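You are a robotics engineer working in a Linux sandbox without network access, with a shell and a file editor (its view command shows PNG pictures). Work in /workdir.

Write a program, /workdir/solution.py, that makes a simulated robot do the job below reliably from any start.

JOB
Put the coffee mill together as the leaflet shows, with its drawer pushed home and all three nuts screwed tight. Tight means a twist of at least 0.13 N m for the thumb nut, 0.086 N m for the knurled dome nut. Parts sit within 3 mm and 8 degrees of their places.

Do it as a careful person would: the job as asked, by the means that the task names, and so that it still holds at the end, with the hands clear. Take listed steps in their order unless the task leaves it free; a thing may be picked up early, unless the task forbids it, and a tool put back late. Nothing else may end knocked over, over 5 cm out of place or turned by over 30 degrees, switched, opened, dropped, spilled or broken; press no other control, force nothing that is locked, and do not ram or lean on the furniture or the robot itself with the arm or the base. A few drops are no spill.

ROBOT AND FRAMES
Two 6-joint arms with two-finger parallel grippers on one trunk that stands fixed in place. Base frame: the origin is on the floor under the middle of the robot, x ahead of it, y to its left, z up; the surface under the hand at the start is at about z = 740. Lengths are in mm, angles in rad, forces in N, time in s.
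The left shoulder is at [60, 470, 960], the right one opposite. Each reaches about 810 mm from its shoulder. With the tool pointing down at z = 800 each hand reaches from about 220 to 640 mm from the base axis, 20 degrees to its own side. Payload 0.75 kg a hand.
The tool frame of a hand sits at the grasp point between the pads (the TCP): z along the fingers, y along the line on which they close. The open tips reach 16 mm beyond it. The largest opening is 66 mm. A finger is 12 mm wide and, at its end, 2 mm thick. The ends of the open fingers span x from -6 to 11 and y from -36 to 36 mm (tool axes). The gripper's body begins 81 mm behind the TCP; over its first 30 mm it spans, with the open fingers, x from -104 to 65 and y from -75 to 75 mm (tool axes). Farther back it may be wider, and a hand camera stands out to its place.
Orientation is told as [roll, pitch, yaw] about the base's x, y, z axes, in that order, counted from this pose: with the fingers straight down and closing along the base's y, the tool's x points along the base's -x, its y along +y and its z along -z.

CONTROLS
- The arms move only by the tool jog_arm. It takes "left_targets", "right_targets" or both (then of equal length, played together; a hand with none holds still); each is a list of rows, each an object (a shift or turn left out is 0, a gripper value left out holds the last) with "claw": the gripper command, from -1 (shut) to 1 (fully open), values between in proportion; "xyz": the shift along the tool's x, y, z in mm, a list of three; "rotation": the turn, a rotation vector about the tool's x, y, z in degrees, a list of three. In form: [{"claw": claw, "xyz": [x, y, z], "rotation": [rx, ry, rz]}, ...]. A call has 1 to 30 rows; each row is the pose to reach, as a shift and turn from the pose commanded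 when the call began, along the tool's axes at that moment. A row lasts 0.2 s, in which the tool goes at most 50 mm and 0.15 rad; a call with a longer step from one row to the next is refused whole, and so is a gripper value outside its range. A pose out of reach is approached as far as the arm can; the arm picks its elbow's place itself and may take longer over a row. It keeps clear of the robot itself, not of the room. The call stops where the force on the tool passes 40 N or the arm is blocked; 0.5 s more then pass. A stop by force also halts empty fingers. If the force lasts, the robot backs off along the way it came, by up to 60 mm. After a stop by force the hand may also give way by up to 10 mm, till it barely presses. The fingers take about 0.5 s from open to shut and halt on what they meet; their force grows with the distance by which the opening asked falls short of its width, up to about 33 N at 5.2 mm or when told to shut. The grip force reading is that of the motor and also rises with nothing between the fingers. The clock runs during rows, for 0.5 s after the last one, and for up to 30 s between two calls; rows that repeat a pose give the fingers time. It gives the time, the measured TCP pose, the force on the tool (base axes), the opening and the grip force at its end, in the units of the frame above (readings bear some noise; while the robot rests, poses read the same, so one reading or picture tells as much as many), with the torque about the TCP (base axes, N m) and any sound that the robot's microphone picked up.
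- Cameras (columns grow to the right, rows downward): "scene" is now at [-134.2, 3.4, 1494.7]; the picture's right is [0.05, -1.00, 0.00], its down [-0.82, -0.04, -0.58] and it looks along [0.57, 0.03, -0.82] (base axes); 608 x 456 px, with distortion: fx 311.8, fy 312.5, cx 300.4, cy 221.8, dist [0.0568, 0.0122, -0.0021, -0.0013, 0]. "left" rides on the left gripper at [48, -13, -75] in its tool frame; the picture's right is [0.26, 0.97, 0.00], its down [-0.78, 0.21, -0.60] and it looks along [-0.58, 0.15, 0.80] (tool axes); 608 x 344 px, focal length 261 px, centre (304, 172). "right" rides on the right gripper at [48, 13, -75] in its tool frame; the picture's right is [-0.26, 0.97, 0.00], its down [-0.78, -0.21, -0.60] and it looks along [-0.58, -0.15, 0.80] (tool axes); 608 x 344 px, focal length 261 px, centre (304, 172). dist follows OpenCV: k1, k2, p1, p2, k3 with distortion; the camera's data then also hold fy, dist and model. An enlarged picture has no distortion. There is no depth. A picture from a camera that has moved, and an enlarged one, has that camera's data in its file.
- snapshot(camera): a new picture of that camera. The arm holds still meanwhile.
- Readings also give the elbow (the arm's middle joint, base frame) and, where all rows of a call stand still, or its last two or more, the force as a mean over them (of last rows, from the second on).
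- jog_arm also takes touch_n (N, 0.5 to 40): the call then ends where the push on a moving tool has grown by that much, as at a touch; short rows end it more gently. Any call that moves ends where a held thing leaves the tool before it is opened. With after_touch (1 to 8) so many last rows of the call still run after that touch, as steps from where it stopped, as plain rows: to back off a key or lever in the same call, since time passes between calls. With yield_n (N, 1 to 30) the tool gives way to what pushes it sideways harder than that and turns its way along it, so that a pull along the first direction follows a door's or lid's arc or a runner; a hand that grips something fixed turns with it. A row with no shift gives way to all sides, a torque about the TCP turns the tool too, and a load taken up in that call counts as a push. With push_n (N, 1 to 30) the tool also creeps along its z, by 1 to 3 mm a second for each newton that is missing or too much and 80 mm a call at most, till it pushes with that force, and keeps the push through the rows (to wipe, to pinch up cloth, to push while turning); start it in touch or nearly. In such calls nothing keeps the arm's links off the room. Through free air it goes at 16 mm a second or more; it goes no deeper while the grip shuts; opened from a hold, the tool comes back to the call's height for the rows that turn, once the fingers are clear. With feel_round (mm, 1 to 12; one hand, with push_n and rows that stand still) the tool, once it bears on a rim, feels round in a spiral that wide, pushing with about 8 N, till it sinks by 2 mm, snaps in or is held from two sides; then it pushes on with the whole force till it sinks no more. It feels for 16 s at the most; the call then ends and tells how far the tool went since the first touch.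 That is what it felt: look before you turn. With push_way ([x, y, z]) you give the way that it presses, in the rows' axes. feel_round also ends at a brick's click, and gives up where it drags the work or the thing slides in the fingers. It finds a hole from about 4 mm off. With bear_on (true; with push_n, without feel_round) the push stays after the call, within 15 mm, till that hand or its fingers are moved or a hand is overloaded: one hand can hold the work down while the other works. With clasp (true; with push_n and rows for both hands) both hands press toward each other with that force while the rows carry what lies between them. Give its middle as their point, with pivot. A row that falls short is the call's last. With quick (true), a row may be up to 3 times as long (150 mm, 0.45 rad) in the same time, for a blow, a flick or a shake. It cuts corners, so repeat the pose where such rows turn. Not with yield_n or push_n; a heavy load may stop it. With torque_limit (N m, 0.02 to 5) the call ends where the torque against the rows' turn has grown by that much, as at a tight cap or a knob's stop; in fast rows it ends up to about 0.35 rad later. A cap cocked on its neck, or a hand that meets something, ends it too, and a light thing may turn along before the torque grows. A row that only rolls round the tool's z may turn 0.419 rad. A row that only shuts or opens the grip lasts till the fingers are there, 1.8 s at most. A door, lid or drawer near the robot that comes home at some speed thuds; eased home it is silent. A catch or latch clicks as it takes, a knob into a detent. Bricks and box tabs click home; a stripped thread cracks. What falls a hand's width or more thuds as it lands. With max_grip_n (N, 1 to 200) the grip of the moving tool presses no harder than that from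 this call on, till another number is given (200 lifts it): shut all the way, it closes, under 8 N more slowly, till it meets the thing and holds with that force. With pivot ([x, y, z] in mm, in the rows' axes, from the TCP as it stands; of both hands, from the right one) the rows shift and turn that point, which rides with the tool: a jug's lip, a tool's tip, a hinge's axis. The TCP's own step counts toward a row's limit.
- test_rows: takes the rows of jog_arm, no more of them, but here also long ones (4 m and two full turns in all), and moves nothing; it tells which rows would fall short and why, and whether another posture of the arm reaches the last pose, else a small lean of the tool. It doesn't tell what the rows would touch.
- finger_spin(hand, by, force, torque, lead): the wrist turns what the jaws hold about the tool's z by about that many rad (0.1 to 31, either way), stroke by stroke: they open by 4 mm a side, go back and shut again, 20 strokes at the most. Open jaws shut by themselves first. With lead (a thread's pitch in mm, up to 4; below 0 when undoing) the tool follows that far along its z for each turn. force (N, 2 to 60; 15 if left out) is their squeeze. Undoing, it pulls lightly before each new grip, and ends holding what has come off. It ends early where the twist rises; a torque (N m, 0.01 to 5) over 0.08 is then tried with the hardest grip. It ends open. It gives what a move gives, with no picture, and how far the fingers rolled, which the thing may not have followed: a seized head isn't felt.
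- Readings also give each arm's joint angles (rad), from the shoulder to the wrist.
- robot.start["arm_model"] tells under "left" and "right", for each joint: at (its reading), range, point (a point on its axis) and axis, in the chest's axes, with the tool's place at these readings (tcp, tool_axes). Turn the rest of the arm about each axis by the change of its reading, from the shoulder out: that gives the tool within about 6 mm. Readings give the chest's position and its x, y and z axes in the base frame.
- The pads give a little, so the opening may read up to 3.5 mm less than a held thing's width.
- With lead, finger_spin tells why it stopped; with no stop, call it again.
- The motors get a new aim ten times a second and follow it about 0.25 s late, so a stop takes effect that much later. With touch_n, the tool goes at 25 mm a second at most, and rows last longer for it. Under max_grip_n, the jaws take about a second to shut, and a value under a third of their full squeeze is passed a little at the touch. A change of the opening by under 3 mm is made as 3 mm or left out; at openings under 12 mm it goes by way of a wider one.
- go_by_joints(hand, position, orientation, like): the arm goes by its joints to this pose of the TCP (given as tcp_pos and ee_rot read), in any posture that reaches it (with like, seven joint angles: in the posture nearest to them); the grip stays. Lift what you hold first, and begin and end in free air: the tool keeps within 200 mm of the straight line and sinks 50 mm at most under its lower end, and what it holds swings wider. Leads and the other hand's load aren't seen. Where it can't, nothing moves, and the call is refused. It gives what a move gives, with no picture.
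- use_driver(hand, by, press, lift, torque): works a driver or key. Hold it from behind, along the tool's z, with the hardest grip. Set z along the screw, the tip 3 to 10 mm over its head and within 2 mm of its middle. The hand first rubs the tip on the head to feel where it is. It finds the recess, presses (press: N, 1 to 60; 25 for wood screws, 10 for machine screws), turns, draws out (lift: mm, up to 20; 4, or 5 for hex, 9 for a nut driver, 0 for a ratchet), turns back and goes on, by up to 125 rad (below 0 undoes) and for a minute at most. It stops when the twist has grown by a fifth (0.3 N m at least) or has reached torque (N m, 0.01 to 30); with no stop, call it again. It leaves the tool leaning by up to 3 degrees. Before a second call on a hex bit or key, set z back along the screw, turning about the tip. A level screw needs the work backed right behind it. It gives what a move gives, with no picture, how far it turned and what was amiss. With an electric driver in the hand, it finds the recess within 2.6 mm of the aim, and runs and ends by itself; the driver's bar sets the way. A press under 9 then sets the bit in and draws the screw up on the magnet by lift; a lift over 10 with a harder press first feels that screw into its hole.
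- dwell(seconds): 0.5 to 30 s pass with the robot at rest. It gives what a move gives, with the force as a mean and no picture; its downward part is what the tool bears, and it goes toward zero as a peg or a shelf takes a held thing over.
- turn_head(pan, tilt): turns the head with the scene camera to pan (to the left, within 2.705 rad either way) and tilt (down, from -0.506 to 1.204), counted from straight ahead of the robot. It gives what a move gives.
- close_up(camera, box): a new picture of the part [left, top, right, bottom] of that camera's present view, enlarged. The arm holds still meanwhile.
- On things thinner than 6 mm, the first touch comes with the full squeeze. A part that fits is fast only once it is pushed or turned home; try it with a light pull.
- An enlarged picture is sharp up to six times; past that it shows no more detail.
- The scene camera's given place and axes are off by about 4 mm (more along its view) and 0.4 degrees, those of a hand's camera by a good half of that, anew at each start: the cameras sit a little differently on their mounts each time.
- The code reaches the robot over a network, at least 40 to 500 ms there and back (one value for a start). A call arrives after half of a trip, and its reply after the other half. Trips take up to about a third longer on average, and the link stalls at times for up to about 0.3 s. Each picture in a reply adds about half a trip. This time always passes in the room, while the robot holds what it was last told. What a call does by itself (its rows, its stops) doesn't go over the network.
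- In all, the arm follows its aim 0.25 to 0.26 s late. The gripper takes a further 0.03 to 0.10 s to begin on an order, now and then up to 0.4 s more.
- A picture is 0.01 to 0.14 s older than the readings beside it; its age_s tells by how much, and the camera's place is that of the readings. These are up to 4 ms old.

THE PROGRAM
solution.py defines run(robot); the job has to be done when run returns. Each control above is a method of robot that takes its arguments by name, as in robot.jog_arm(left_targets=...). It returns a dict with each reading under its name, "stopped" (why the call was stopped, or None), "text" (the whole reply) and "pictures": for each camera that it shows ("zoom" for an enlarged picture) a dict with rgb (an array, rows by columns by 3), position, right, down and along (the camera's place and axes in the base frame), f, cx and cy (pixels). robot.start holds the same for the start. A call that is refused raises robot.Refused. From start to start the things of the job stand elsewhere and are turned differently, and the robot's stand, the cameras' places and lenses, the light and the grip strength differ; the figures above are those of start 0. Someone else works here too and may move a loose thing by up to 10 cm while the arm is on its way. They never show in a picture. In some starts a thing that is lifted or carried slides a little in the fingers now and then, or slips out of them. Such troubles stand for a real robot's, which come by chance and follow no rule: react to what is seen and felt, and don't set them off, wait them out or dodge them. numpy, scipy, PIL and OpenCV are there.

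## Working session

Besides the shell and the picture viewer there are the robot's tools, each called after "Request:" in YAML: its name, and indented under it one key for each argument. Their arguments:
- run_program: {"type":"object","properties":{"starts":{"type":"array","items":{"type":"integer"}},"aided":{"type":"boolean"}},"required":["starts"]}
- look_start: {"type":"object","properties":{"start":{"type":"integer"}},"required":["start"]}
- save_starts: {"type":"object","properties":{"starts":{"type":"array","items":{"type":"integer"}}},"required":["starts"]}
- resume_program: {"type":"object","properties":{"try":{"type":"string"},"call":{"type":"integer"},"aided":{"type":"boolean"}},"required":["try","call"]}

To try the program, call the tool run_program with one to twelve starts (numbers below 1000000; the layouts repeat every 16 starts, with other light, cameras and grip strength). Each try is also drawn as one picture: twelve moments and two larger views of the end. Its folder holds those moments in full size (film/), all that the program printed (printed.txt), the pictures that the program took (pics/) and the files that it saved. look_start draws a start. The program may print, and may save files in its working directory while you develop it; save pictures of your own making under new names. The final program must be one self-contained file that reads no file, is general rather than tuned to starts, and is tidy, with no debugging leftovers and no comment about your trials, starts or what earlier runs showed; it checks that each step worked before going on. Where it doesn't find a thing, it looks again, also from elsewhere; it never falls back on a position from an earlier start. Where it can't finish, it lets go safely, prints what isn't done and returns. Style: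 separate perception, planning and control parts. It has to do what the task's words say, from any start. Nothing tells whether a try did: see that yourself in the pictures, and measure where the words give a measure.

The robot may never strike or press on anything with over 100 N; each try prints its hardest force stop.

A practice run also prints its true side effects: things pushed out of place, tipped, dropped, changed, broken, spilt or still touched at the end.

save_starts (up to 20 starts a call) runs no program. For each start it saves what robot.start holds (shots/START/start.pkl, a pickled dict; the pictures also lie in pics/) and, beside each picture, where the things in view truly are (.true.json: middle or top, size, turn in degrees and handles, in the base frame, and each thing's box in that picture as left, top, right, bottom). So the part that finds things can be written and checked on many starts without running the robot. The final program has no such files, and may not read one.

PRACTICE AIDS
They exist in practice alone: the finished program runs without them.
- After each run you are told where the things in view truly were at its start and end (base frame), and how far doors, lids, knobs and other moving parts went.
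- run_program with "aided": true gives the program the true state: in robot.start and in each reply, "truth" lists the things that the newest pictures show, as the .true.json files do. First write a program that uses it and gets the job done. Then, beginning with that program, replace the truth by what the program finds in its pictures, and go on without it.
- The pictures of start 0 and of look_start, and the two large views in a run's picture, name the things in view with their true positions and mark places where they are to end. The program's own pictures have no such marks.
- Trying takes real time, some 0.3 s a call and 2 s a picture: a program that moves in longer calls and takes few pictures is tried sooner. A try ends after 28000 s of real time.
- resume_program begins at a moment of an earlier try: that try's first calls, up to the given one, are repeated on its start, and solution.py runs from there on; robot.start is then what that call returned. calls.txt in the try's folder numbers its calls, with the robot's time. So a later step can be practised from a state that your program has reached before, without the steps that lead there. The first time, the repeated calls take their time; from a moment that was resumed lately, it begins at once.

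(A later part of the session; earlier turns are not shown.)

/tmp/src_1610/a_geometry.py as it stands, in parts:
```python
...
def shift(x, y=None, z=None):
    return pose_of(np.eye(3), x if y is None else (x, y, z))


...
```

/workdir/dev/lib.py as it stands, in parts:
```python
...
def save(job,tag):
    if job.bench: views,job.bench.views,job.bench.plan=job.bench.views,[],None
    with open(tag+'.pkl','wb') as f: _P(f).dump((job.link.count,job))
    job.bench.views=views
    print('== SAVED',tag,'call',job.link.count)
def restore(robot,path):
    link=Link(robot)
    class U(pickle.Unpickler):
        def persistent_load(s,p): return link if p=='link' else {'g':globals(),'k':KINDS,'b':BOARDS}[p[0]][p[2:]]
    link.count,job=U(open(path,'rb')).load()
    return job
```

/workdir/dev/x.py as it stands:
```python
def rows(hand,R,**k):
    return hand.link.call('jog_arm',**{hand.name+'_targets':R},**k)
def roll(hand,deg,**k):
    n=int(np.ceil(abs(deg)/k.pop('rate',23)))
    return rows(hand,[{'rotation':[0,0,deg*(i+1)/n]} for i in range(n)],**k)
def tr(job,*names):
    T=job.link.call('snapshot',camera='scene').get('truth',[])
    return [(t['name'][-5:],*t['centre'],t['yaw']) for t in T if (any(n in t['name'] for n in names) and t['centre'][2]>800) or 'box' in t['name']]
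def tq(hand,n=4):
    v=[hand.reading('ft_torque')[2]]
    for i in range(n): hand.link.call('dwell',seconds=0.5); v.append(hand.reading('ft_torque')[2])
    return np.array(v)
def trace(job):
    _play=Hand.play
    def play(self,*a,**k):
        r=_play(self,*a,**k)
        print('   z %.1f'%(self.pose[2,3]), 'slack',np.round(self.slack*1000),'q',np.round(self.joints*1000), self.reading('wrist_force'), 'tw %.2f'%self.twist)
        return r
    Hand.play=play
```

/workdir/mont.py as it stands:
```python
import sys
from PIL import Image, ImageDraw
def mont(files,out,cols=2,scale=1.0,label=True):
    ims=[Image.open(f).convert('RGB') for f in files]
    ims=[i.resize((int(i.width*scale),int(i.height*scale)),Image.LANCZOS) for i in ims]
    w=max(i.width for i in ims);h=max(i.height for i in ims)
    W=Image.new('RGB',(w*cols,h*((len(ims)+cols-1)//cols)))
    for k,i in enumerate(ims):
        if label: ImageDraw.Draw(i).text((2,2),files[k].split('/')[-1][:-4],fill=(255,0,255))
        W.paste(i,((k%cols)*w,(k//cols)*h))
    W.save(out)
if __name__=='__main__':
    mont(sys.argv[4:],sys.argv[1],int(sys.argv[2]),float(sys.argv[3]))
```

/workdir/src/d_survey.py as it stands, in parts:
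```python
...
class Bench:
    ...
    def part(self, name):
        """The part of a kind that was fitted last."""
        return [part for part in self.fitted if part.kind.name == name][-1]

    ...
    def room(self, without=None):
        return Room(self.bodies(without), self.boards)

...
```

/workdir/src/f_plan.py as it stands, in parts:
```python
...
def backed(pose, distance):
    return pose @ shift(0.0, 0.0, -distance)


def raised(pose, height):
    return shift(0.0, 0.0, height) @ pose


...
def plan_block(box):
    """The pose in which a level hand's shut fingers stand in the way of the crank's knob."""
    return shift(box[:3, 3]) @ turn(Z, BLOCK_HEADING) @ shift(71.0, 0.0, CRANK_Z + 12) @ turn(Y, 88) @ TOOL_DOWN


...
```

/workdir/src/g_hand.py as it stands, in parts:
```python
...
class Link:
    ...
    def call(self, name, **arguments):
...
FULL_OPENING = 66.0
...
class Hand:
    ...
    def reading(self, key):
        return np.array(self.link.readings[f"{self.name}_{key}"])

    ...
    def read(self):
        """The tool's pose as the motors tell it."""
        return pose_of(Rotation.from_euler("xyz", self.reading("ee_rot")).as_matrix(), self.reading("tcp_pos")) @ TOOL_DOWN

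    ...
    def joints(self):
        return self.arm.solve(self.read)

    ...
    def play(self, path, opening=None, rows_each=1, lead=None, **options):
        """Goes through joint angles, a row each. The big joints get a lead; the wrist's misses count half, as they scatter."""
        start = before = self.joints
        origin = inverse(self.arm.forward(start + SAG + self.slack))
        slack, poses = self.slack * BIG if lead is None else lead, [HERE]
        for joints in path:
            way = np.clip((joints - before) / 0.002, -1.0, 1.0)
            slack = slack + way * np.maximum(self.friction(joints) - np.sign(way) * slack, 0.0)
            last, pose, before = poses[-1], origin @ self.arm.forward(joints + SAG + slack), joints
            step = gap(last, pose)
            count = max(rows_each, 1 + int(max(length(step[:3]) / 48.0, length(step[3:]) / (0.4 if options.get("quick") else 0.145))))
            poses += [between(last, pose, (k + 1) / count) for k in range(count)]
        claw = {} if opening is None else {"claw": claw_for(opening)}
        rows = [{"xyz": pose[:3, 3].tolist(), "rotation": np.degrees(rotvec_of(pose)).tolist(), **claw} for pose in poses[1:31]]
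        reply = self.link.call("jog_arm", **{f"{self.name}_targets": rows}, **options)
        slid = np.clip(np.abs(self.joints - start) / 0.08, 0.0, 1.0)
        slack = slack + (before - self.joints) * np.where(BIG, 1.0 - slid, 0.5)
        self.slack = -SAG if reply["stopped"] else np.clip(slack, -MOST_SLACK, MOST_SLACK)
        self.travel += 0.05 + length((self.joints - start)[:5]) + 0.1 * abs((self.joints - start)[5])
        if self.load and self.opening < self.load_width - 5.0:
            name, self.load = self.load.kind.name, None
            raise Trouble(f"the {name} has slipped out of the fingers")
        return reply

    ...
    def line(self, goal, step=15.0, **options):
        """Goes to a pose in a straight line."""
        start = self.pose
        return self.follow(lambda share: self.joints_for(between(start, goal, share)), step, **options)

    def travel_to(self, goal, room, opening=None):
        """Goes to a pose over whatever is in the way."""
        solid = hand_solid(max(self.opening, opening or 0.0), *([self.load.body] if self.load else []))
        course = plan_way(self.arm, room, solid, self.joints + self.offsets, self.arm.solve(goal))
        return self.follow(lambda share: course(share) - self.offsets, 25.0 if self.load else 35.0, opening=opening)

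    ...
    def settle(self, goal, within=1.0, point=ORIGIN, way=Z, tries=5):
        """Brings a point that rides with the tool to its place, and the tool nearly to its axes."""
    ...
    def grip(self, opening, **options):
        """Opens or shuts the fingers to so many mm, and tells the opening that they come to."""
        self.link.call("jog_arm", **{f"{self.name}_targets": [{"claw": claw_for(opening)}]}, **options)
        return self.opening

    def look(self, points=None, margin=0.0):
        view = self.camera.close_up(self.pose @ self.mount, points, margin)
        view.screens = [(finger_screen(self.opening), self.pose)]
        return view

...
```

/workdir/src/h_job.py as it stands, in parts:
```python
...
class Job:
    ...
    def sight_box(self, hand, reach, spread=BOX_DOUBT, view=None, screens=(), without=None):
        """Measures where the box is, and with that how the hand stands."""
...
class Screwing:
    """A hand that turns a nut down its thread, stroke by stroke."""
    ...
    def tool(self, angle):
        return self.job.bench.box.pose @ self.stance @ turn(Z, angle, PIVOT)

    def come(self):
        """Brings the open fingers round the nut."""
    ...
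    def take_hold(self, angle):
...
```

```bash
cd /workdir && cat runs/031_start1/printed.txt | sed 's/\. / /g; s/  */ /g' | cut -c1-120 | head -120
```

```text
PICK dome nut right -5 0.8
 [1] dome nut 0.39 n153 [ 4 5.5 3.3 0.1 0.4 -0.1]
 [2] dome nut 0.37 n247 [-0 -0.3 0.1 0.1 0.2 -0.3]
 opening 19.8 [ 1.06 0.75 0.06 -0.14 0.34 0.22] 33.0
 [3] dome nut 0.59 n178 [ 0.5 0.2 1 -0.1 0.1 -0.1]
 held [ 0.92 0.16 -1.56 -0.22 0.34 0.13] 19.8
 [4] dome nut 0.70 n65 [ 0 -0 -0.3 0.3 0.1 -0 ]
 [5] box 0.61 n217 [ 1.5 -0.7 -0.3 -0.1 -0.1 0.3]
 feed 13.4 [ 1.3 11.8] [-3.6 -6.6 0 ]
 [6] dome nut 0.66 n123 [ 0 0 0.2 -0.1 -0.1 -0 ]
 [7] box 0.58 n165 [-0.4 0 -0.2 0.1 0 0.1]
 feed 9.7 [ 1.5 11.6] [0.2 1 2.4]
 feed 9.1 [0.2 8.5] [0.9 1.7 1.8]
 feed 6.0 [0.4 7.8] [0.8 0.7 3.5]
 feed 5.3 [0.8 3.8] [0.9 1.6 2.3]
 feed 1.3 [0.2 0.5] [1.2 4.2 4.4]
 [8] dome nut 0.65 n123 [-0 0.1 -0.2 0.4 0.1 0 ]
 [9] box 0.58 n165 [ 0.2 -0.1 0.2 -0 0 -0 ]
 seen [0.5 0.1] [ -7.4 -12 1.4]
 [10] box 0.61 n252 [-0.4 0.5 -0.8 -0.1 0 0.1]
 [11] dome nut 0.49 n56 [ 0.5 -1 0.6 -0.3 -0.6 -0.1]
 CHECK dome nut [-0.49 1 0.56 0.27 0.64 -0.05]
[('l box', 294.0, -80.0, 791.0, 179.0), ('crank', 264.0, -48.0, 899.0, 133.0), ('e nut', 292.0, -79.0, 913.0, 80.0)]
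== SAVED dome call 645
 z 1081.6 slack [ -4 -12 6 -1 6 2.] q [ 23 -398 1893 -76 1659 21.] [6.2 0.3 3 ] tw 0.08
 z 933.0 slack [ 4 9 -6 6 -1 -3.] q [ 572 644 1768 1621 1446 674.] [-6.7 5.7 2.4] tw -0.05
 [12] box 0.60 n371 [-3 -1.8 -2.5 0.2 -0.2 -1 ]
 z 899.5 slack [ 3 10 -12 -3 -1 -1.] q [ 648 733 1760 1715 1403 606.] [-6.1 5.9 4.5] tw 0.07
 [13] box 0.58 n439 [ 0.7 -0.6 0 -0.1 0 0.3]
 z 899.1 slack [ 4 13 -12 -1 -2 -0.] q [ 757 772 1676 1792 1330 629.] [-6 7 4.9] tw -0.09
 z 965.9 slack [ 4 12 -6 -6 -6 6.] q [1038 386 1359 -65 1449 2.] [-5.6 -9.5 -2.3] tw 0.05
 [14] box 0.57 n302 [ 2.3 2.6 -0.1 0.1 0 0.5]
 z 941.3 slack [10 10 9 -5 -5 1.] q [1040 405 1415 -67 1360 3.] [ 0.5 -0.3 3.5] tw -0.03
 [15] box 0.59 n333 [ 0.8 -0.1 0.3 0 -0.1 -0.1]
 z 928.7 slack [10 13 4 -3 3 3.] q [1047 408 1452 -73 1318 2.] [0.6 0.9 3.8] tw -0.05
 z 918.5 slack [ 7 10 8 -2 -1 2.] q [1049 424 1462 -75 1292 2.] [1.4 0.1 2.8] tw 0.06
 z 917.5 slack [ 6 9 7 0 1 -0.] q [1050 425 1463 -84 1292 12.] [1.9 0.2 2.1] tw 0.03
 z 917.9 slack [ 4 -13 5 3 1 -2.] q [1053 423 1465 -91 1291 17.] [ 6.6 10.3 -1.9] tw -0.04
 z 918.7 slack [-2 -6 4 1 -2 -4.] q [1052 421 1466 -85 1295 -766.] [-0.4 1.5 -1.9] tw -0.03
 z 918.8 slack [-1 -4 3 -2 0 3.] q [1052 421 1466 -95 1291 782.] [ 1.8 4.3 -0.1] tw 0.05
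 z 919.0 slack [-1 -3 3 -0 -1 -5.] q [1051 419 1467 -79 1292 -765.] [-1.4 -0.3 -1.1] tw -0.05
 z 918.8 slack [-1 -1 1 -1 1 3.] q [1049 420 1468 -92 1287 783.] [1.5 2.8 0.5] tw 0.06
 z 918.9 slack [ 2 -1 -0 1 -3 -5.] q [1048 419 1468 -75 1293 -765.] [-3.5 -6.3 -1.1] tw -0.03
 z 919.0 slack [-1 -2 2 -2 0 4.] q [1048 420 1467 -87 1290 780.] [0.1 1.7 0.7] tw 0.07
 z 918.9 slack [ 2 -3 1 -0 1 -4.] q [1048 419 1468 -71 1290 -765.] [-0.4 -1.2 -0.7] tw -0.08
 z 919.0 slack [-0 -2 4 -2 0 6.] q [1045 420 1466 -84 1290 776.] [-0.6 -2.4 0.4] tw 0.13
 z 918.8 slack [ 2 -2 3 1 -1 -3.] q [1045 420 1466 -68 1291 -768.] [1.5 1.8 0.7] tw -0.06
 z 919.0 slack [-2 -3 3 -1 0 2.] q [1044 420 1467 -80 1291 786.] [ 1.1 0.7 -0.3] tw 0.10
 z 919.4 slack [ 3 -4 4 1 0 -6.] q [1044 420 1464 -65 1294 -760.] [-0.2 -1.4 -0.5] tw -0.07
 z 919.3 slack [-1 -3 3 -0 1 6.] q [1043 420 1465 -81 1292 777.] [-0.5 -1.6 0 ] tw 0.11
 z 919.5 slack [ 2 -3 4 1 1 -5.] q [1043 420 1465 -62 1291 -765.] [ 1.8 2.3 -0.3] tw -0.04
 z 919.4 slack [-1 -2 2 -1 2 6.] q [1043 419 1466 -78 1291 776.] [-1.6 -3.9 -0.6] tw 0.09
 z 919.3 slack [ 3 2 -0 2 3 -6.] q [1042 419 1467 -73 1288 22.] [2.2 4.5 1.3] tw -0.09
 [16] box 0.47 n263 [-0.1 0 0 0.1 0.2 -0.2]
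 [17] dome nut 0.67 n114 [-0.2 0.1 -0 0.1 -0.2 -0 ]
 off [ 0.18 -0.65 0.26 0.01 0.09 -0.74]
 height 4.8 [0.06 0.07 0.13 0.1 0.11 0.09]
 z 918.5 slack [ 2 -2 -1 3 4 -6.] q [1044 420 1469 -69 1287 -761.] [ 2.5 2.6 -1.1] tw -0.12
 z 918.7 slack [-2 -2 0 0 1 1.] q [1043 420 1467 -82 1287 785.] [1.9 3.7 0.4] tw 0.05
 z 918.5 slack [ 2 -2 0 3 -0 -6.] q [1043 419 1469 -69 1291 -764.] [-0.3 -0.9 -1.1] tw -0.05
 z 918.5 slack [-2 -1 -1 -1 -0 2.] q [1042 420 1468 -77 1288 784.] [ 0 -2 0.2] tw 0.06
 z 918.4 slack [ 3 -2 -1 1 -1 -4.] q [1043 419 1470 -66 1292 -768.] [-0.4 0.3 0.4] tw -0.05
 z 918.6 slack [-3 -2 1 -1 -0 1.] q [1042 420 1468 -74 1291 785.] [2.1 5.6 0.2] tw 0.08
 z 918.8 slack [ 3 -2 1 1 1 -5.] q [1041 419 1468 -62 1288 -765.] [ 0.7 0.7 -0.9] tw -0.10
 z 918.3 slack [-1 -2 -1 -1 2 1.] q [1041 420 1469 -77 1285 787.] [ 3.1 5.7 -0.4] tw 0.09
 z 918.3 slack [ 2 -3 0 1 1 -6.] q [1041 420 1469 -60 1288 -757.] [ 1.3 1.8 -0.8] tw -0.08
 z 918.3 slack [ 0 0 -2 -1 1 3.] q [1040 419 1470 -74 1284 782.] [-2.6 -6.3 -1 ] tw 0.13
 z 918.6 slack [ 2 -0 -3 -1 -2 -6.] q [1040 418 1470 -55 1291 -763.] [-2.5 -4.8 -1.5] tw -0.04
 z 918.4 slack [ 2 -2 -1 -2 2 4.] q [1039 419 1470 -69 1287 781.] [3.5 7.4 1.5] tw 0.08
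 z 919.3 slack [ 3 1 -1 -1 -1 -6.] q [1039 418 1469 -54 1287 -764.] [-1.1 -0.5 -0.9] tw -0.09
 z 918.9 slack [ 3 2 -2 -0 3 2.] q [1038 418 1471 -71 1284 784.] [ 0.6 -0.7 -0.5] tw 0.08
 z 919.3 slack [ 1 5 -2 -0 0 -6.] q [1039 419 1468 -60 1284 21.] [-1.7 -4.4 0.1] tw -0.06
 [18] box 0.50 n263 [-0.5 0.4 0.1 0.1 0 0.1]
 [19] dome nut 0.64 n114 [ 0.2 0.1 -1 0 -0.1 -0 ]
 off [ 0.22 1.65 -0.02 0.96 0.6 -1.11]
 z 918.8 slack [ 5 5 -1 0 2 -4.] q [1042 419 1469 -73 1282 13.] [0.8 0.7 1.2] tw -0.06
 height 3.8 [0.06 0.08 0.09 0.13 0.08 0.08]
 z 918.7 slack [ 2 -4 2 4 0 -6.] q [1043 418 1470 -68 1290 -764.] [2.9 5.1 0.2] tw -0.07
 z 918.5 slack [-0 -2 -0 -2 1 5.] q [1041 417 1473 -76 1285 777.] [ 2.2 4.1 -0.2] tw 0.09
 z 918.6 slack [ 2 -1 -2 -1 0 0.] q [1042 416 1474 -56 1285 -778.] [ 0.7 0.7 -1.6] tw -0.05
 z 918.2 slack [ 1 1 -2 -2 -0 5.] q [1039 417 1474 -70 1283 776.] [ 1.5 2.1 -0.3] tw 0.05
 z 918.3 slack [ 2 0 -4 2 0 -6.] q [1039 416 1474 -57 1283 -763.] [0.8 0.7 0.1] tw -0.07
 z 918.4 slack [ 2 1 -3 -0 -1 3.] q [1038 416 1474 -69 1283 780.] [ 0.4 -1 0.4] tw 0.06
 z 918.6 slack [ 2 0 -1 -1 -1 -3.] q [1039 417 1472 -50 1284 -770.] [ 0.1 0.3 -0.6] tw -0.01
 z 918.6 slack [ 3 0 -1 -1 -2 2.] q [1038 417 1472 -68 1286 782.] [-2 -3.6 -0.7] tw 0.12
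 z 919.0 slack [ 2 -1 1 -1 -2 -6.] q [1038 418 1470 -48 1290 -765.] [1.6 1.8 1.1] tw -0.06
 z 918.8 slack [ 3 -1 1 -2 -0 6.] q [1037 417 1471 -64 1288 772.] [ 2.5 2.2 -0.1] tw 0.09
 z 919.2 slack [ 2 -1 1 -0 -1 -2.] q [1038 418 1469 -52 1287 -773.] [-1.1 -3.8 -1.4] tw -0.04
 z 919.2 slack [ 1 -1 4 -0 -0 2.] q [1039 418 1469 -68 1289 783.] [-2.3 -3.6 -0.2] tw 0.08
 z 919.3 slack [ 2 -2 2 0 1 -6.] q [1038 417 1470 -51 1288 -764.] [1.1 1.4 0.5] tw -0.06
 z 919.0 slack [ 1 -2 4 1 1 1.] q [1039 418 1469 -69 1287 784.] [3.5 4.9 1.8] tw 0.08
 z 919.8 slack [ 1 2 -1 2 0 -6.] q [1040 418 1467 -65 1285 18.] [-2.3 -3.2 0.4] tw -0.06
 [20] box 0.50 n273 [ 0.4 0 -0 -0 -0.1 0.1]
 [21] dome nut 0.68 n116 [-0.4 0 -1.3 0.2 -0.5 -0 ]
 off [ 0.06 1.49 1.02 0.79 0.55 -0.95]
 z 916.0 slack [ 5 6 -1 -1 -1 -2.] q [1044 427 1465 -73 1292 8.] [-4.7 -8.8 0.1] tw -0.13
 z 916.2 slack [ 3 -19 0 2 -1 -1.] q [1045 427 1464 -77 1292 3.] [ 2.2 1.5 -3.9] tw -0.08
 z 919.0 slack [ 2 -19 1 2 0 -0.] q [1046 422 1463 -79 1291 5.] [ 1.9 3.8 -4 ] tw -0.10
 height 2.4 [0.05 0.06 0.12 0.09 0.08 0.08]
 z 919.7 slack [ 2 -7 4 -0 -0 -4.] q [1047 421 1463 -71 1297 -770.] [ 0.5 2.4 -1.8] tw -0.06
 z 919.7 slack [-2 -6 4 -2 -0 3.] q [1046 420 1463 -84 1296 779.] [-0.9 -2.8 -0.1] tw 0.12
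 z 919.8 slack [ 3 -5 3 0 -1 -4.] q [1046 419 1464 -71 1297 -770.] [ 1 0.1 -0.5] tw -0.02
 z 919.5 slack [-2 -5 4 -3 -0 6.] q [1046 420 1464 -81 1295 773.] [ 0.6 -0.6 -0.6] tw 0.09
 z 919.9 slack [ 2 -4 4 2 2 -6.] q [1045 419 1464 -71 1291 -766.] [-0.4 -2.8 -1.1] tw -0.07
 z 919.9 slack [-2 -5 3 -1 1 5.] q [1045 420 1463 -84 1294 775.] [-0.3 -1.5 -0.6] tw 0.09
 z 920.3 slack [ 2 -6 3 2 -2 3.] q [1044 419 1462 -69 1301 -784.] [-1.2 -2.7 -1.2] tw -0.04
 z 920.2 slack [-1 -5 2 -3 1 6.] q [1044 419 1463 -79 1295 768.] [0.1 0.9 0.8] tw 0.18
 z 920.3 slack [ 2 -6 5 4 2 -6.] q [1045 420 1461 -73 1294 -762.] [1.6 1.9 0.2] tw -0.04
 STOP 780 jog_arm stopped in row 9 (right hand): the torque grew by the amount asked; the commanded pose is now the meas
 z 920.2 slack [-0 17 9 -0 -1 -0.] q [1046 420 1462 -78 1298 259.] [-2.3 -3.4 -0.6] tw -0.04
 z 922.6 slack [-1 4 1 2 1 -6.] q [1046 414 1464 -80 1294 16.] [ 0.8 2.6 -3.6] tw -0.05
 [22] box 0.50 n269 [-0.2 0 -0.2 0 0.1 -0.1]
 [23] dome nut 0.66 n117 [ 0.1 0.1 -0.5 0.2 -0.3 0 ]
 off [ 0.32 -0.62 4.09 -0.12 -0.24 -0.18]
 z 923.5 slack [-1 17 12 2 0 -2.] q [1045 415 1460 -78 1288 11.] [1.2 2.6 1.5] tw 0.02
 z 922.7 slack [-1 24 14 1 0 -2.] q [1045 413 1464 -76 1288 10.] [-0.5 -0.2 2.5] tw -0.03
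 z 918.0 slack [-2 24 10 0 -1 -3.] q [1045 421 1469 -75 1292 12.] [-1.7 -2.8 2 ] tw 0.02
 height 1.9 [0.08 0.08 0.12 0.09 0.09 0.18]
 z 920.7 slack [ 3 2 1 1 -2 -6.] q [1045 416 1466 -72 1286 -331.] [ 2.3 2.1 -4 ] tw -0.10
 z 922.6 slack [-2 8 2 -0 4 6.] q [1047 414 1463 -75 1289 -252.] [2.6 3.2 0.2] tw 0.23
```

```bash
cd /workdir && sed -i 's/self.slack = -SAG if reply\["stopped"\] else np.clip/self.slack = np.zeros(6) if reply["stopped"] else np.clip/' src/g_hand.py && cat > solution.py <<'EOF'
exec(open('/workdir/dev/lib.py').read()); exec(open('/workdir/dev/x.py').read())
def run(robot):
    job=restore(robot,'/workdir/runs/031_start1/tight.pkl'); bench=job.bench
    step=STEPS[7]; left, right = job.hands["left"], job.hands["right"]
    bench.part('dome nut').pose=shift(0,0,CRANK_Z+16.8)
    left.travel_to(raised(backed(plan_block(bench.box.pose), 80.0), 30.0), bench.room(), opening=FULL_OPENING)
    job.sight_box(left, 30.0)
    left.line(backed(plan_block(bench.box.pose), 50.0))
    job.sight_box(left, 8.0)
    left.grip(0.0)
    left.line(plan_block(bench.box.pose), 8.0)
    left.settle(plan_block(bench.box.pose), 2.5)
    s = Screwing(job, right, bench.part(step.name), step.thread)
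    s.come(); save(job,'block')
    right.link.call('close_up',camera='scene',box=[250,190,400,303])
    left.look()
    for k in range(2):
        s.take_hold(-30.0)
        for angle in np.arange(-24.0, 40.0, 5.0):
            right.roll(s.tool(angle), PIVOT)
            T={t[0]:t[1:] for t in tr(job,'crank','dome','spindle')}
            print(angle,'tw %.2f'%right.twist, 'q6 %.1f'%np.degrees(right.joints[5]), right.opening, {k:v[-1] for k,v in T.items()}, T.get('crank'), left.reading('wrist_force'))
        right.grip(s.width+7)
    right.link.call('close_up',camera='scene',box=[250,190,400,303])
EOF
```

```text
(no output)
```

Request:
resume_program:
  try: "031_start1"
  call: 805
  aided: true

```text
start 1: the program ran to its end; ended at 1313 s after 74 calls; force stops 0; side effects: none; picture: runs/032_start1/film.png
truly, at the start (base frame, mm): coffee mill box middle [585.0, 14.0, 791.0], turned 80.0 degrees; mill drawer middle [500.0, 296.0, 769.0], turned 143.0 degrees; ring burr middle [492.0, 176.0, 762.0], turned -5.0 degrees; burr spindle middle [667.0, 184.0, 804.0], turned -90.0 degrees; mill hopper middle [655.0, -205.0, 776.0], turned -90.0 degrees; mill crank middle [423.0, -264.0, 758.0], turned 24.0 degrees; thumb nut middle [553.0, -165.0, 758.0], turned -104.0 degrees; thumb nut middle [494.0, -156.0, 758.0], turned 69.0 degrees; knurled dome nut middle [576.0, -355.0, 750.0], turned -166.0 degrees; burr board middle [597.0, 229.0, 752.0], turned -90.0 degrees
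truly, at the end (base frame, mm): coffee mill box middle [294.0, -80.0, 791.0], turned 179.0 degrees; mill drawer middle [294.0, -51.0, 769.0], turned 180.0 degrees; ring burr middle [294.0, -80.0, 827.0], turned 59.0 degrees; burr spindle middle [294.0, -80.0, 855.0], turned -170.0 degrees; mill hopper middle [294.0, -80.0, 853.0], turned -135.0 degrees; mill crank middle [296.0, -38.0, 903.0], turned 86.0 degrees; thumb nut middle [347.0, -28.0, 839.0], turned -90.0 degrees; thumb nut middle [242.0, -131.0, 839.0], turned -87.0 degrees; knurled dome nut middle [293.0, -79.0, 908.0], turned -117.0 degrees; hopper board middle [595.0, -205.0, 745.0], turned -90.0 degrees; burr board middle [596.0, 229.0, 752.0], turned -90.0 degrees
.0, -38.0, 904.0, 85.0) [-1.5  4.2  3.1]
16.0 tw 0.39 q6 16.2 20.7 {'l box': 179.0, 'indle': -171.0, 'crank': 84.0, 'e nut': -104.0} (297.0, -37.0, 904.0, 84.0) [-1.4  3.1  2. ]
21.0 tw 0.41 q6 21.4 20.7 {'l box': 179.0, 'indle': -172.0, 'crank': 84.0, 'e nut': -105.0} (298.0, -37.0, 903.0, 84.0) [-1.5  2.7  2.2]
26.0 tw 0.38 q6 26.1 20.7 {'l box': 179.0, 'indle': -172.0, 'crank': 83.0, 'e nut': -105.0} (298.0, -36.0, 903.0, 83.0) [-1.2  2.8  2.9]
31.0 tw 0.35 q6 31.1 20.7 {'l box': 179.0, 'indle': -172.0, 'crank': 83.0, 'e nut': -106.0} (298.0, -36.0, 904.0, 83.0) [-0.1  3.   2.6]
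36.0 tw 0.28 q6 36.3 20.5 {'l box': 179.0, 'indle': -173.0, 'crank': 83.0, 'e nut': -106.0} (298.0, -36.0, 904.0, 83.0) [-0.6  4.1  2.2]
-24.0 tw 0.37 q6 -23.8 20.5 {'l box': 179.0, 'indle': -170.0, 'crank': 85.0, 'e nut': -108.0} (296.0, -38.0, 904.0, 85.0) [-1.2  1.4  2. ]
-19.0 tw 0.33 q6 -18.9 20.5 {'l box': 179.0, 'indle': -171.0, 'crank': 85.0, 'e nut': -113.0} (296.0, -38.0, 904.0, 85.0) [-1.5  1.4  2.2]
-14.0 tw 0.34 q6 -13.6 20.5 {'l box': 179.0, 'indle': -171.0, 'crank': 85.0, 'e nut': -118.0} (296.0, -38.0, 904.0, 85.0) [-0.7  1.5  1.7]
-9.0 tw 0.37 q6 -8.7 20.7 {'l box': 179.0, 'indle': -171.0, 'crank': 84.0, 'e nut': -119.0} (296.0, -38.0, 904.0, 84.0) [1.  1.8 1.3]
-4.0 tw 0.29 q6 -3.2 20.9 {'l box': 179.0, 'indle': -171.0, 'crank': 84.0, 'e nut': -119.0} (296.0, -38.0, 904.0, 84.0) [-0.1  1.2  1.1]
1.0 tw 0.22 q6 1.4 20.9 {'l box': 179.0, 'indle': -171.0, 'crank': 84.0, 'e nut': -119.0} (296.0, -38.0, 904.0, 84.0) [-0.7  2.8  2. ]
6.0 tw 0.20 q6 6.5 20.9 {'l box': 179.0, 'indle': -171.0, 'crank': 84.0, 'e nut': -119.0} (296.0, -38.0, 904.0, 84.0) [-0.3  0.6  2.1]
11.0 tw 0.10 q6 11.6 20.7 {'l box': 179.0, 'indle': -171.0, 'crank': 85.0, 'e nut': -118.0} (296.0, -38.0, 904.0, 85.0) [-1.2  0.6  2.4]
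16.0 tw 0.04 q6 16.1 20.5 {'l box': 179.0, 'indle': -171.0, 'crank': 85.0, 'e nut': -118.0} (296.0, -39.0, 904.0, 85.0) [-0.8  2.2  0.7]
21.0 tw 0.26 q6 21.2 20.0 {'l box': 179.0, 'indle': -171.0, 'crank': 85.0, 'e nut': -118.0} (296.0, -38.0, 904.0, 85.0) [-0.1  1.7  1.7]
26.0 tw 0.30 q6 26.0 20.2 {'l box': 179.0, 'indle': -171.0, 'crank': 85.0, 'e nut': -119.0} (296.0, -38.0, 904.0, 85.0) [-0.1  0.9  0.8]
31.0 tw 0.34 q6 31.3 20.7 {'l box': 179.0, 'indle': -172.0, 'crank': 84.0, 'e nut': -119.0} (296.0, -38.0, 904.0, 84.0) [0.1 0.  1. ]
36.0 tw 0.32 q6 36.1 20.7 {'l box': 179.0, 'indle': -172.0, 'crank': 84.0, 'e nut': -119.0} (296.0, -38.0, 904.0, 84.0) [0.2 0.5 1.8]
```

```bash
cd /workdir && cat runs/032_start1/printed.txt | sed "s/'l box'//; s/[{}']//g" | cut -c1-120 | head -16; grep -i "sound\|crack" runs/032_start1/printed.txt; python3 mont.py pics/m.png 2 1 $(ls runs/032_start1/pics/*zoom*.png | tail -3)
```

```text
  [1] box 0.53 n332 [-3.7  0.2 -0.2  0.1  0.1 -0.4]
  [2] box 0.50 n399 [-0.5  0.1  0.5  0.   0.   0.1]
  [3] box 0.47 n306 [ 3.1 -0.3 -0.5 -0.2 -0.2  0.2]
  [4] box 0.48 n345 [0.2 0.1 0.4 0.  0.  0. ]
== SAVED block call 818
-24.0 tw 0.26 q6 -24.3 20.2 : 179.0, indle: -169.0, crank: 87.0, e nut: -69.0 (295.0, -38.0, 904.0, 87.0) [-3.2  4.6  2.
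-19.0 tw 0.27 q6 -18.8 20.2 : 179.0, indle: -169.0, crank: 86.0, e nut: -74.0 (295.0, -38.0, 904.0, 86.0) [-4.1  4.3  2.
-14.0 tw 0.27 q6 -13.5 20.2 : 179.0, indle: -169.0, crank: 86.0, e nut: -80.0 (296.0, -38.0, 904.0, 86.0) [-2.9  5.3  3.
-9.0 tw 0.30 q6 -8.7 20.5 : 179.0, indle: -169.0, crank: 86.0, e nut: -84.0 (296.0, -38.0, 904.0, 86.0) [-3.5  4.4  3. ]
-4.0 tw 0.33 q6 -3.6 20.5 : 179.0, indle: -170.0, crank: 86.0, e nut: -89.0 (296.0, -38.0, 904.0, 86.0) [-3.8  3.6  2.6]
1.0 tw 0.37 q6 1.3 20.5 : 179.0, indle: -170.0, crank: 86.0, e nut: -94.0 (296.0, -38.0, 904.0, 86.0) [-2.9  3.9  3.4]
6.0 tw 0.31 q6 6.2 20.5 : 179.0, indle: -170.0, crank: 86.0, e nut: -99.0 (296.0, -38.0, 904.0, 86.0) [-3.5  3.5  2.3]
11.0 tw 0.27 q6 11.4 20.5 : 179.0, indle: -170.0, crank: 85.0, e nut: -103.0 (296.0, -38.0, 904.0, 85.0) [-1.5  4.2  3.1
16.0 tw 0.39 q6 16.2 20.7 : 179.0, indle: -171.0, crank: 84.0, e nut: -104.0 (297.0, -37.0, 904.0, 84.0) [-1.4  3.1  2. 
21.0 tw 0.41 q6 21.4 20.7 : 179.0, indle: -172.0, crank: 84.0, e nut: -105.0 (298.0, -37.0, 903.0, 84.0) [-1.5  2.7  2.2
26.0 tw 0.38 q6 26.1 20.7 : 179.0, indle: -172.0, crank: 83.0, e nut: -105.0 (298.0, -36.0, 903.0, 83.0) [-1.2  2.8  2.9
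```

View /workdir/pics/m.png

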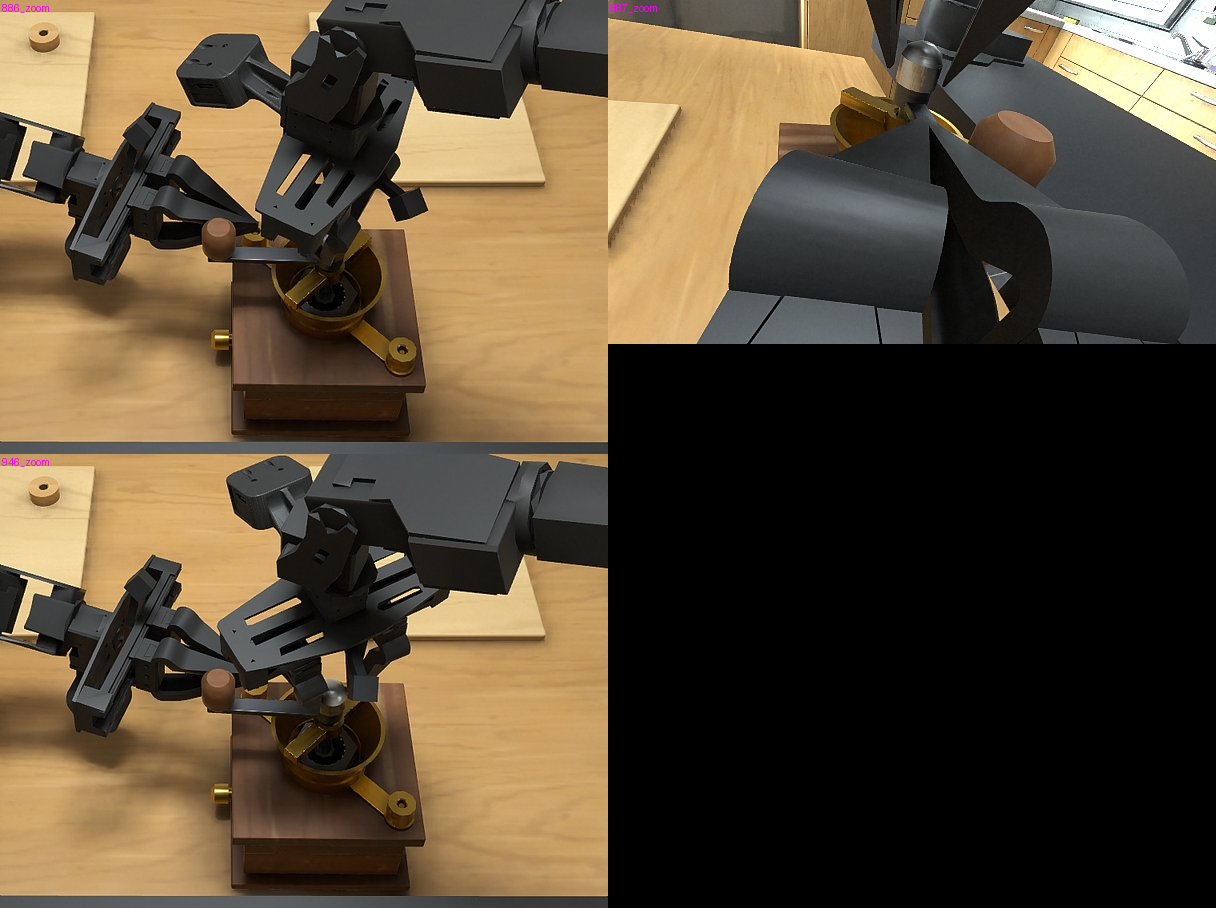

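View /workdir/runs/031_start1/film.png

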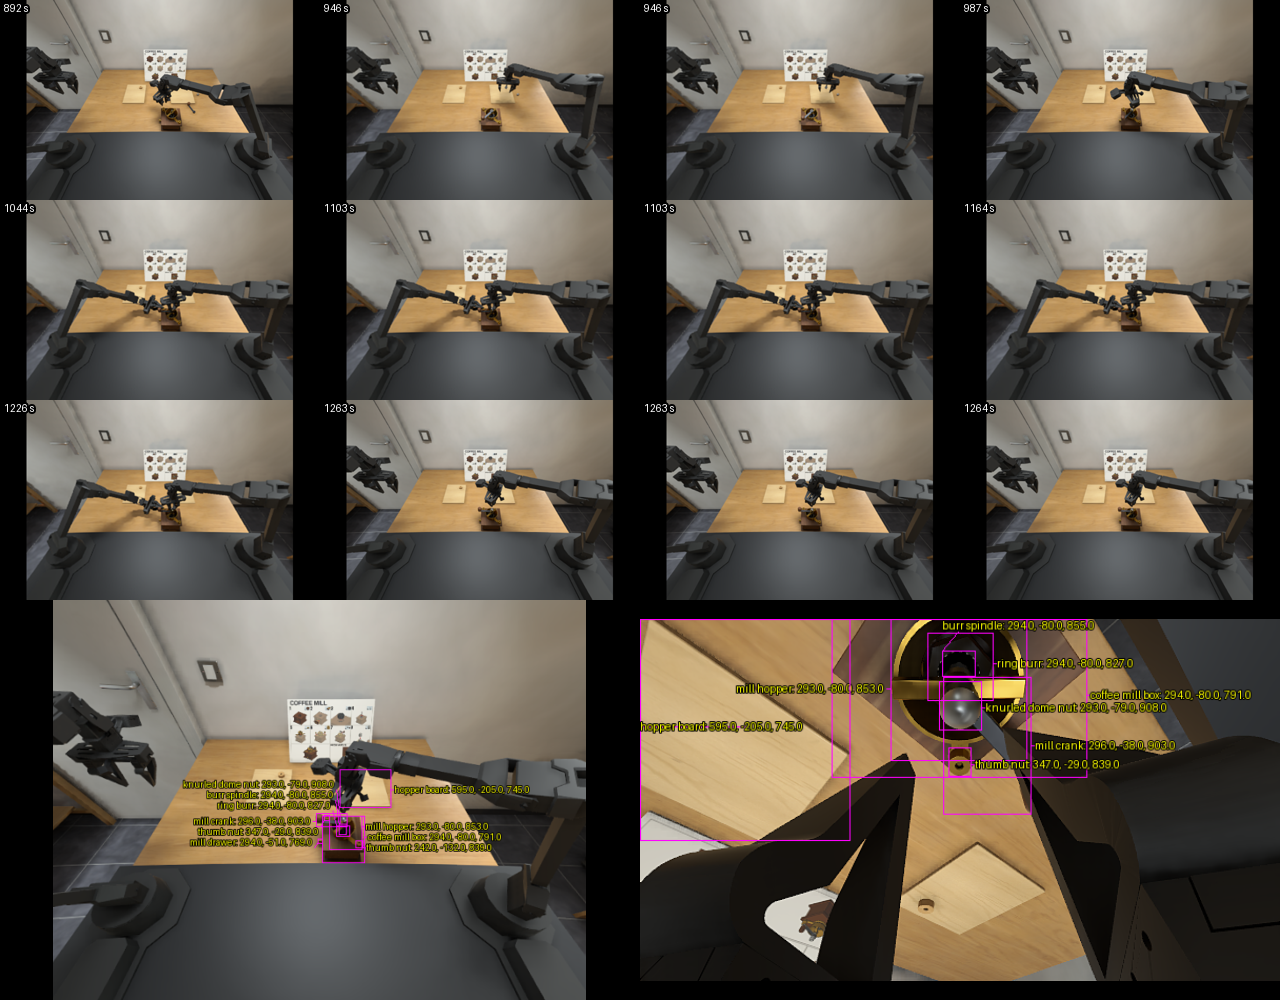

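```bash
cd /workdir && cat > solution.py <<'EOF'
exec(open('/workdir/dev/lib.py').read()); exec(open('/workdir/dev/x.py').read())
def run(robot):
    global BLOCK_HEADING
    job=restore(robot,'/workdir/runs/031_start1/tight.pkl'); bench=job.bench
    step=STEPS[7]; left, right = job.hands["left"], job.hands["right"]
    bench.part('dome nut').pose=shift(0,0,CRANK_Z+16.8)
    BLOCK_HEADING=86.
    left.travel_to(raised(backed(plan_block(bench.box.pose), 80.0), 30.0), bench.room(), opening=FULL_OPENING)
    job.sight_box(left, 30.0)
    left.line(backed(plan_block(bench.box.pose), 50.0))
    job.sight_box(left, 8.0)
    left.grip(40.0)
    goal=raised(backed(plan_block(bench.box.pose),17),8)
    left.line(goal, 8.0)
    left.settle(goal, 1.5)
    print(left.joints, left.grip(0.0, max_grip_n=10))
    s = Screwing(job, right, bench.part(step.name), step.thread)
    s.come(); save(job,'block')
    right.link.call('close_up',camera='scene',box=[250,190,400,303])
    s.take_hold(0.0)
    for angle in [*np.arange(0, -41.0, -4.0),*np.arange(-36, 10.0, 4.0)]:
        right.roll(s.tool(angle), PIVOT)
        T={t[0]:t[1:] for t in tr(job,'crank','dome','spindle')}
        y={k:v[-1] for k,v in T.items()}
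        print(angle,'tw %.2f'%right.twist, right.opening, 'crank',y['crank'],'c-s',y['crank']-y['indle']-240,'n-s',y['e nut']-y['indle'], T.get('crank')[2])
    right.grip(s.width+7)
EOF
```

```text
(no output)
```

Request:
resume_program:
  try: "031_start1"
  call: 805
  aided: true

```text
start 1: the program ran to its end; ended at 1311 s after 66 calls; force stops 0; side effects: mill crank is still touched; picture: runs/033_start1/film.png
truly, at the start (base frame, mm): coffee mill box middle [585.0, 14.0, 791.0], turned 80.0 degrees; mill drawer middle [500.0, 296.0, 769.0], turned 143.0 degrees; ring burr middle [492.0, 176.0, 762.0], turned -5.0 degrees; burr spindle middle [667.0, 184.0, 804.0], turned -90.0 degrees; mill hopper middle [655.0, -205.0, 776.0], turned -90.0 degrees; mill crank middle [423.0, -264.0, 758.0], turned 24.0 degrees; thumb nut middle [553.0, -165.0, 758.0], turned -104.0 degrees; thumb nut middle [494.0, -156.0, 758.0], turned 69.0 degrees; knurled dome nut middle [576.0, -355.0, 750.0], turned -166.0 degrees; burr board middle [597.0, 229.0, 752.0], turned -90.0 degrees
truly, at the end (base frame, mm): coffee mill box middle [294.0, -80.0, 791.0], turned 179.0 degrees; mill drawer middle [294.0, -51.0, 769.0], turned 179.0 degrees; ring burr middle [294.0, -80.0, 827.0], turned 60.0 degrees; burr spindle middle [293.0, -81.0, 855.0], turned -170.0 degrees; mill hopper middle [293.0, -80.0, 853.0], turned -136.0 degrees; mill crank middle [296.0, -39.0, 904.0], turned 85.0 degrees; thumb nut middle [347.0, -29.0, 839.0], turned -90.0 degrees; thumb nut middle [241.0, -132.0, 839.0], turned -87.0 degrees; knurled dome nut middle [292.0, -81.0, 908.0], turned -62.0 degrees; hopper board middle [595.0, -205.0, 745.0], turned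 -90.0 degrees; burr board middle [596.0, 229.0, 752.0], turned -90.0 degrees
  [1] box 0.49 n320 [-3.7 -0.  -0.2  0.  -0.2 -0.2]
  [2] box 0.45 n340 [-0.8 -0.2  0.2  0.   0.   0. ]
[0.82 0.61 2.01 2.15 1.23 0.37] 23.0
  [3] box 0.48 n309 [ 4.   0.5 -0.2  0.  -0.2 -0. ]
  [4] box 0.48 n342 [ 0.3 -0.   0.2 -0.  -0.   0. ]
== SAVED block call 821
0.0 tw 0.17 20.7 crank 86.0 c-s 16.0 n-s 105.0 903.0
-4.0 tw -0.26 20.7 crank 86.0 c-s 15.0 n-s 106.0 903.0
-8.0 tw -0.18 20.7 crank 87.0 c-s 16.0 n-s 111.0 904.0
-12.0 tw -0.25 20.7 crank 87.0 c-s 16.0 n-s 114.0 904.0
-16.0 tw -0.14 20.7 crank 87.0 c-s 16.0 n-s 118.0 904.0
-20.0 tw -0.17 20.7 crank 87.0 c-s 15.0 n-s 121.0 904.0
-24.0 tw -0.17 20.7 crank 87.0 c-s 15.0 n-s 125.0 904.0
-28.0 tw -0.13 20.7 crank 87.0 c-s 15.0 n-s 128.0 904.0
-32.0 tw -0.12 20.7 crank 87.0 c-s 15.0 n-s 132.0 904.0
-36.0 tw -0.13 20.7 crank 87.0 c-s 15.0 n-s 135.0 904.0
-40.0 tw -0.13 20.7 crank 87.0 c-s 15.0 n-s 139.0 904.0
-36.0 tw 0.27 20.7 crank 87.0 c-s 16.0 n-s 140.0 904.0
-32.0 tw 0.18 20.7 crank 86.0 c-s 15.0 n-s 139.0 904.0
-28.0 tw 0.24 20.2 crank 86.0 c-s 15.0 n-s 139.0 904.0
-24.0 tw 0.28 20.2 crank 86.0 c-s 15.0 n-s 137.0 904.0
-20.0 tw 0.24 20.2 crank 86.0 c-s 16.0 n-s 134.0 904.0
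-16.0 tw 0.23 20.2 crank 86.0 c-s 16.0 n-s 130.0 904.0
-12.0 tw 0.26 20.5 crank 86.0 c-s 16.0 n-s 127.0 904.0
-8.0 tw 0.26 20.5 crank 86.0 c-s 16.0 n-s 123.0 904.0
-4.0 tw 0.33 20.5 crank 86.0 c-s 16.0 n-s 119.0 904.0
0.0 tw 0.29 20.5 crank 85.0 c-s 15.0 n-s 115.0 904.0
4.0 tw 0.27 20.5 crank 85.0 c-s 15.0 n-s 111.0 904.0
8.0 tw 0.27 20.5 crank 85.0 c-s 16.0 n-s 109.0 904.0
```

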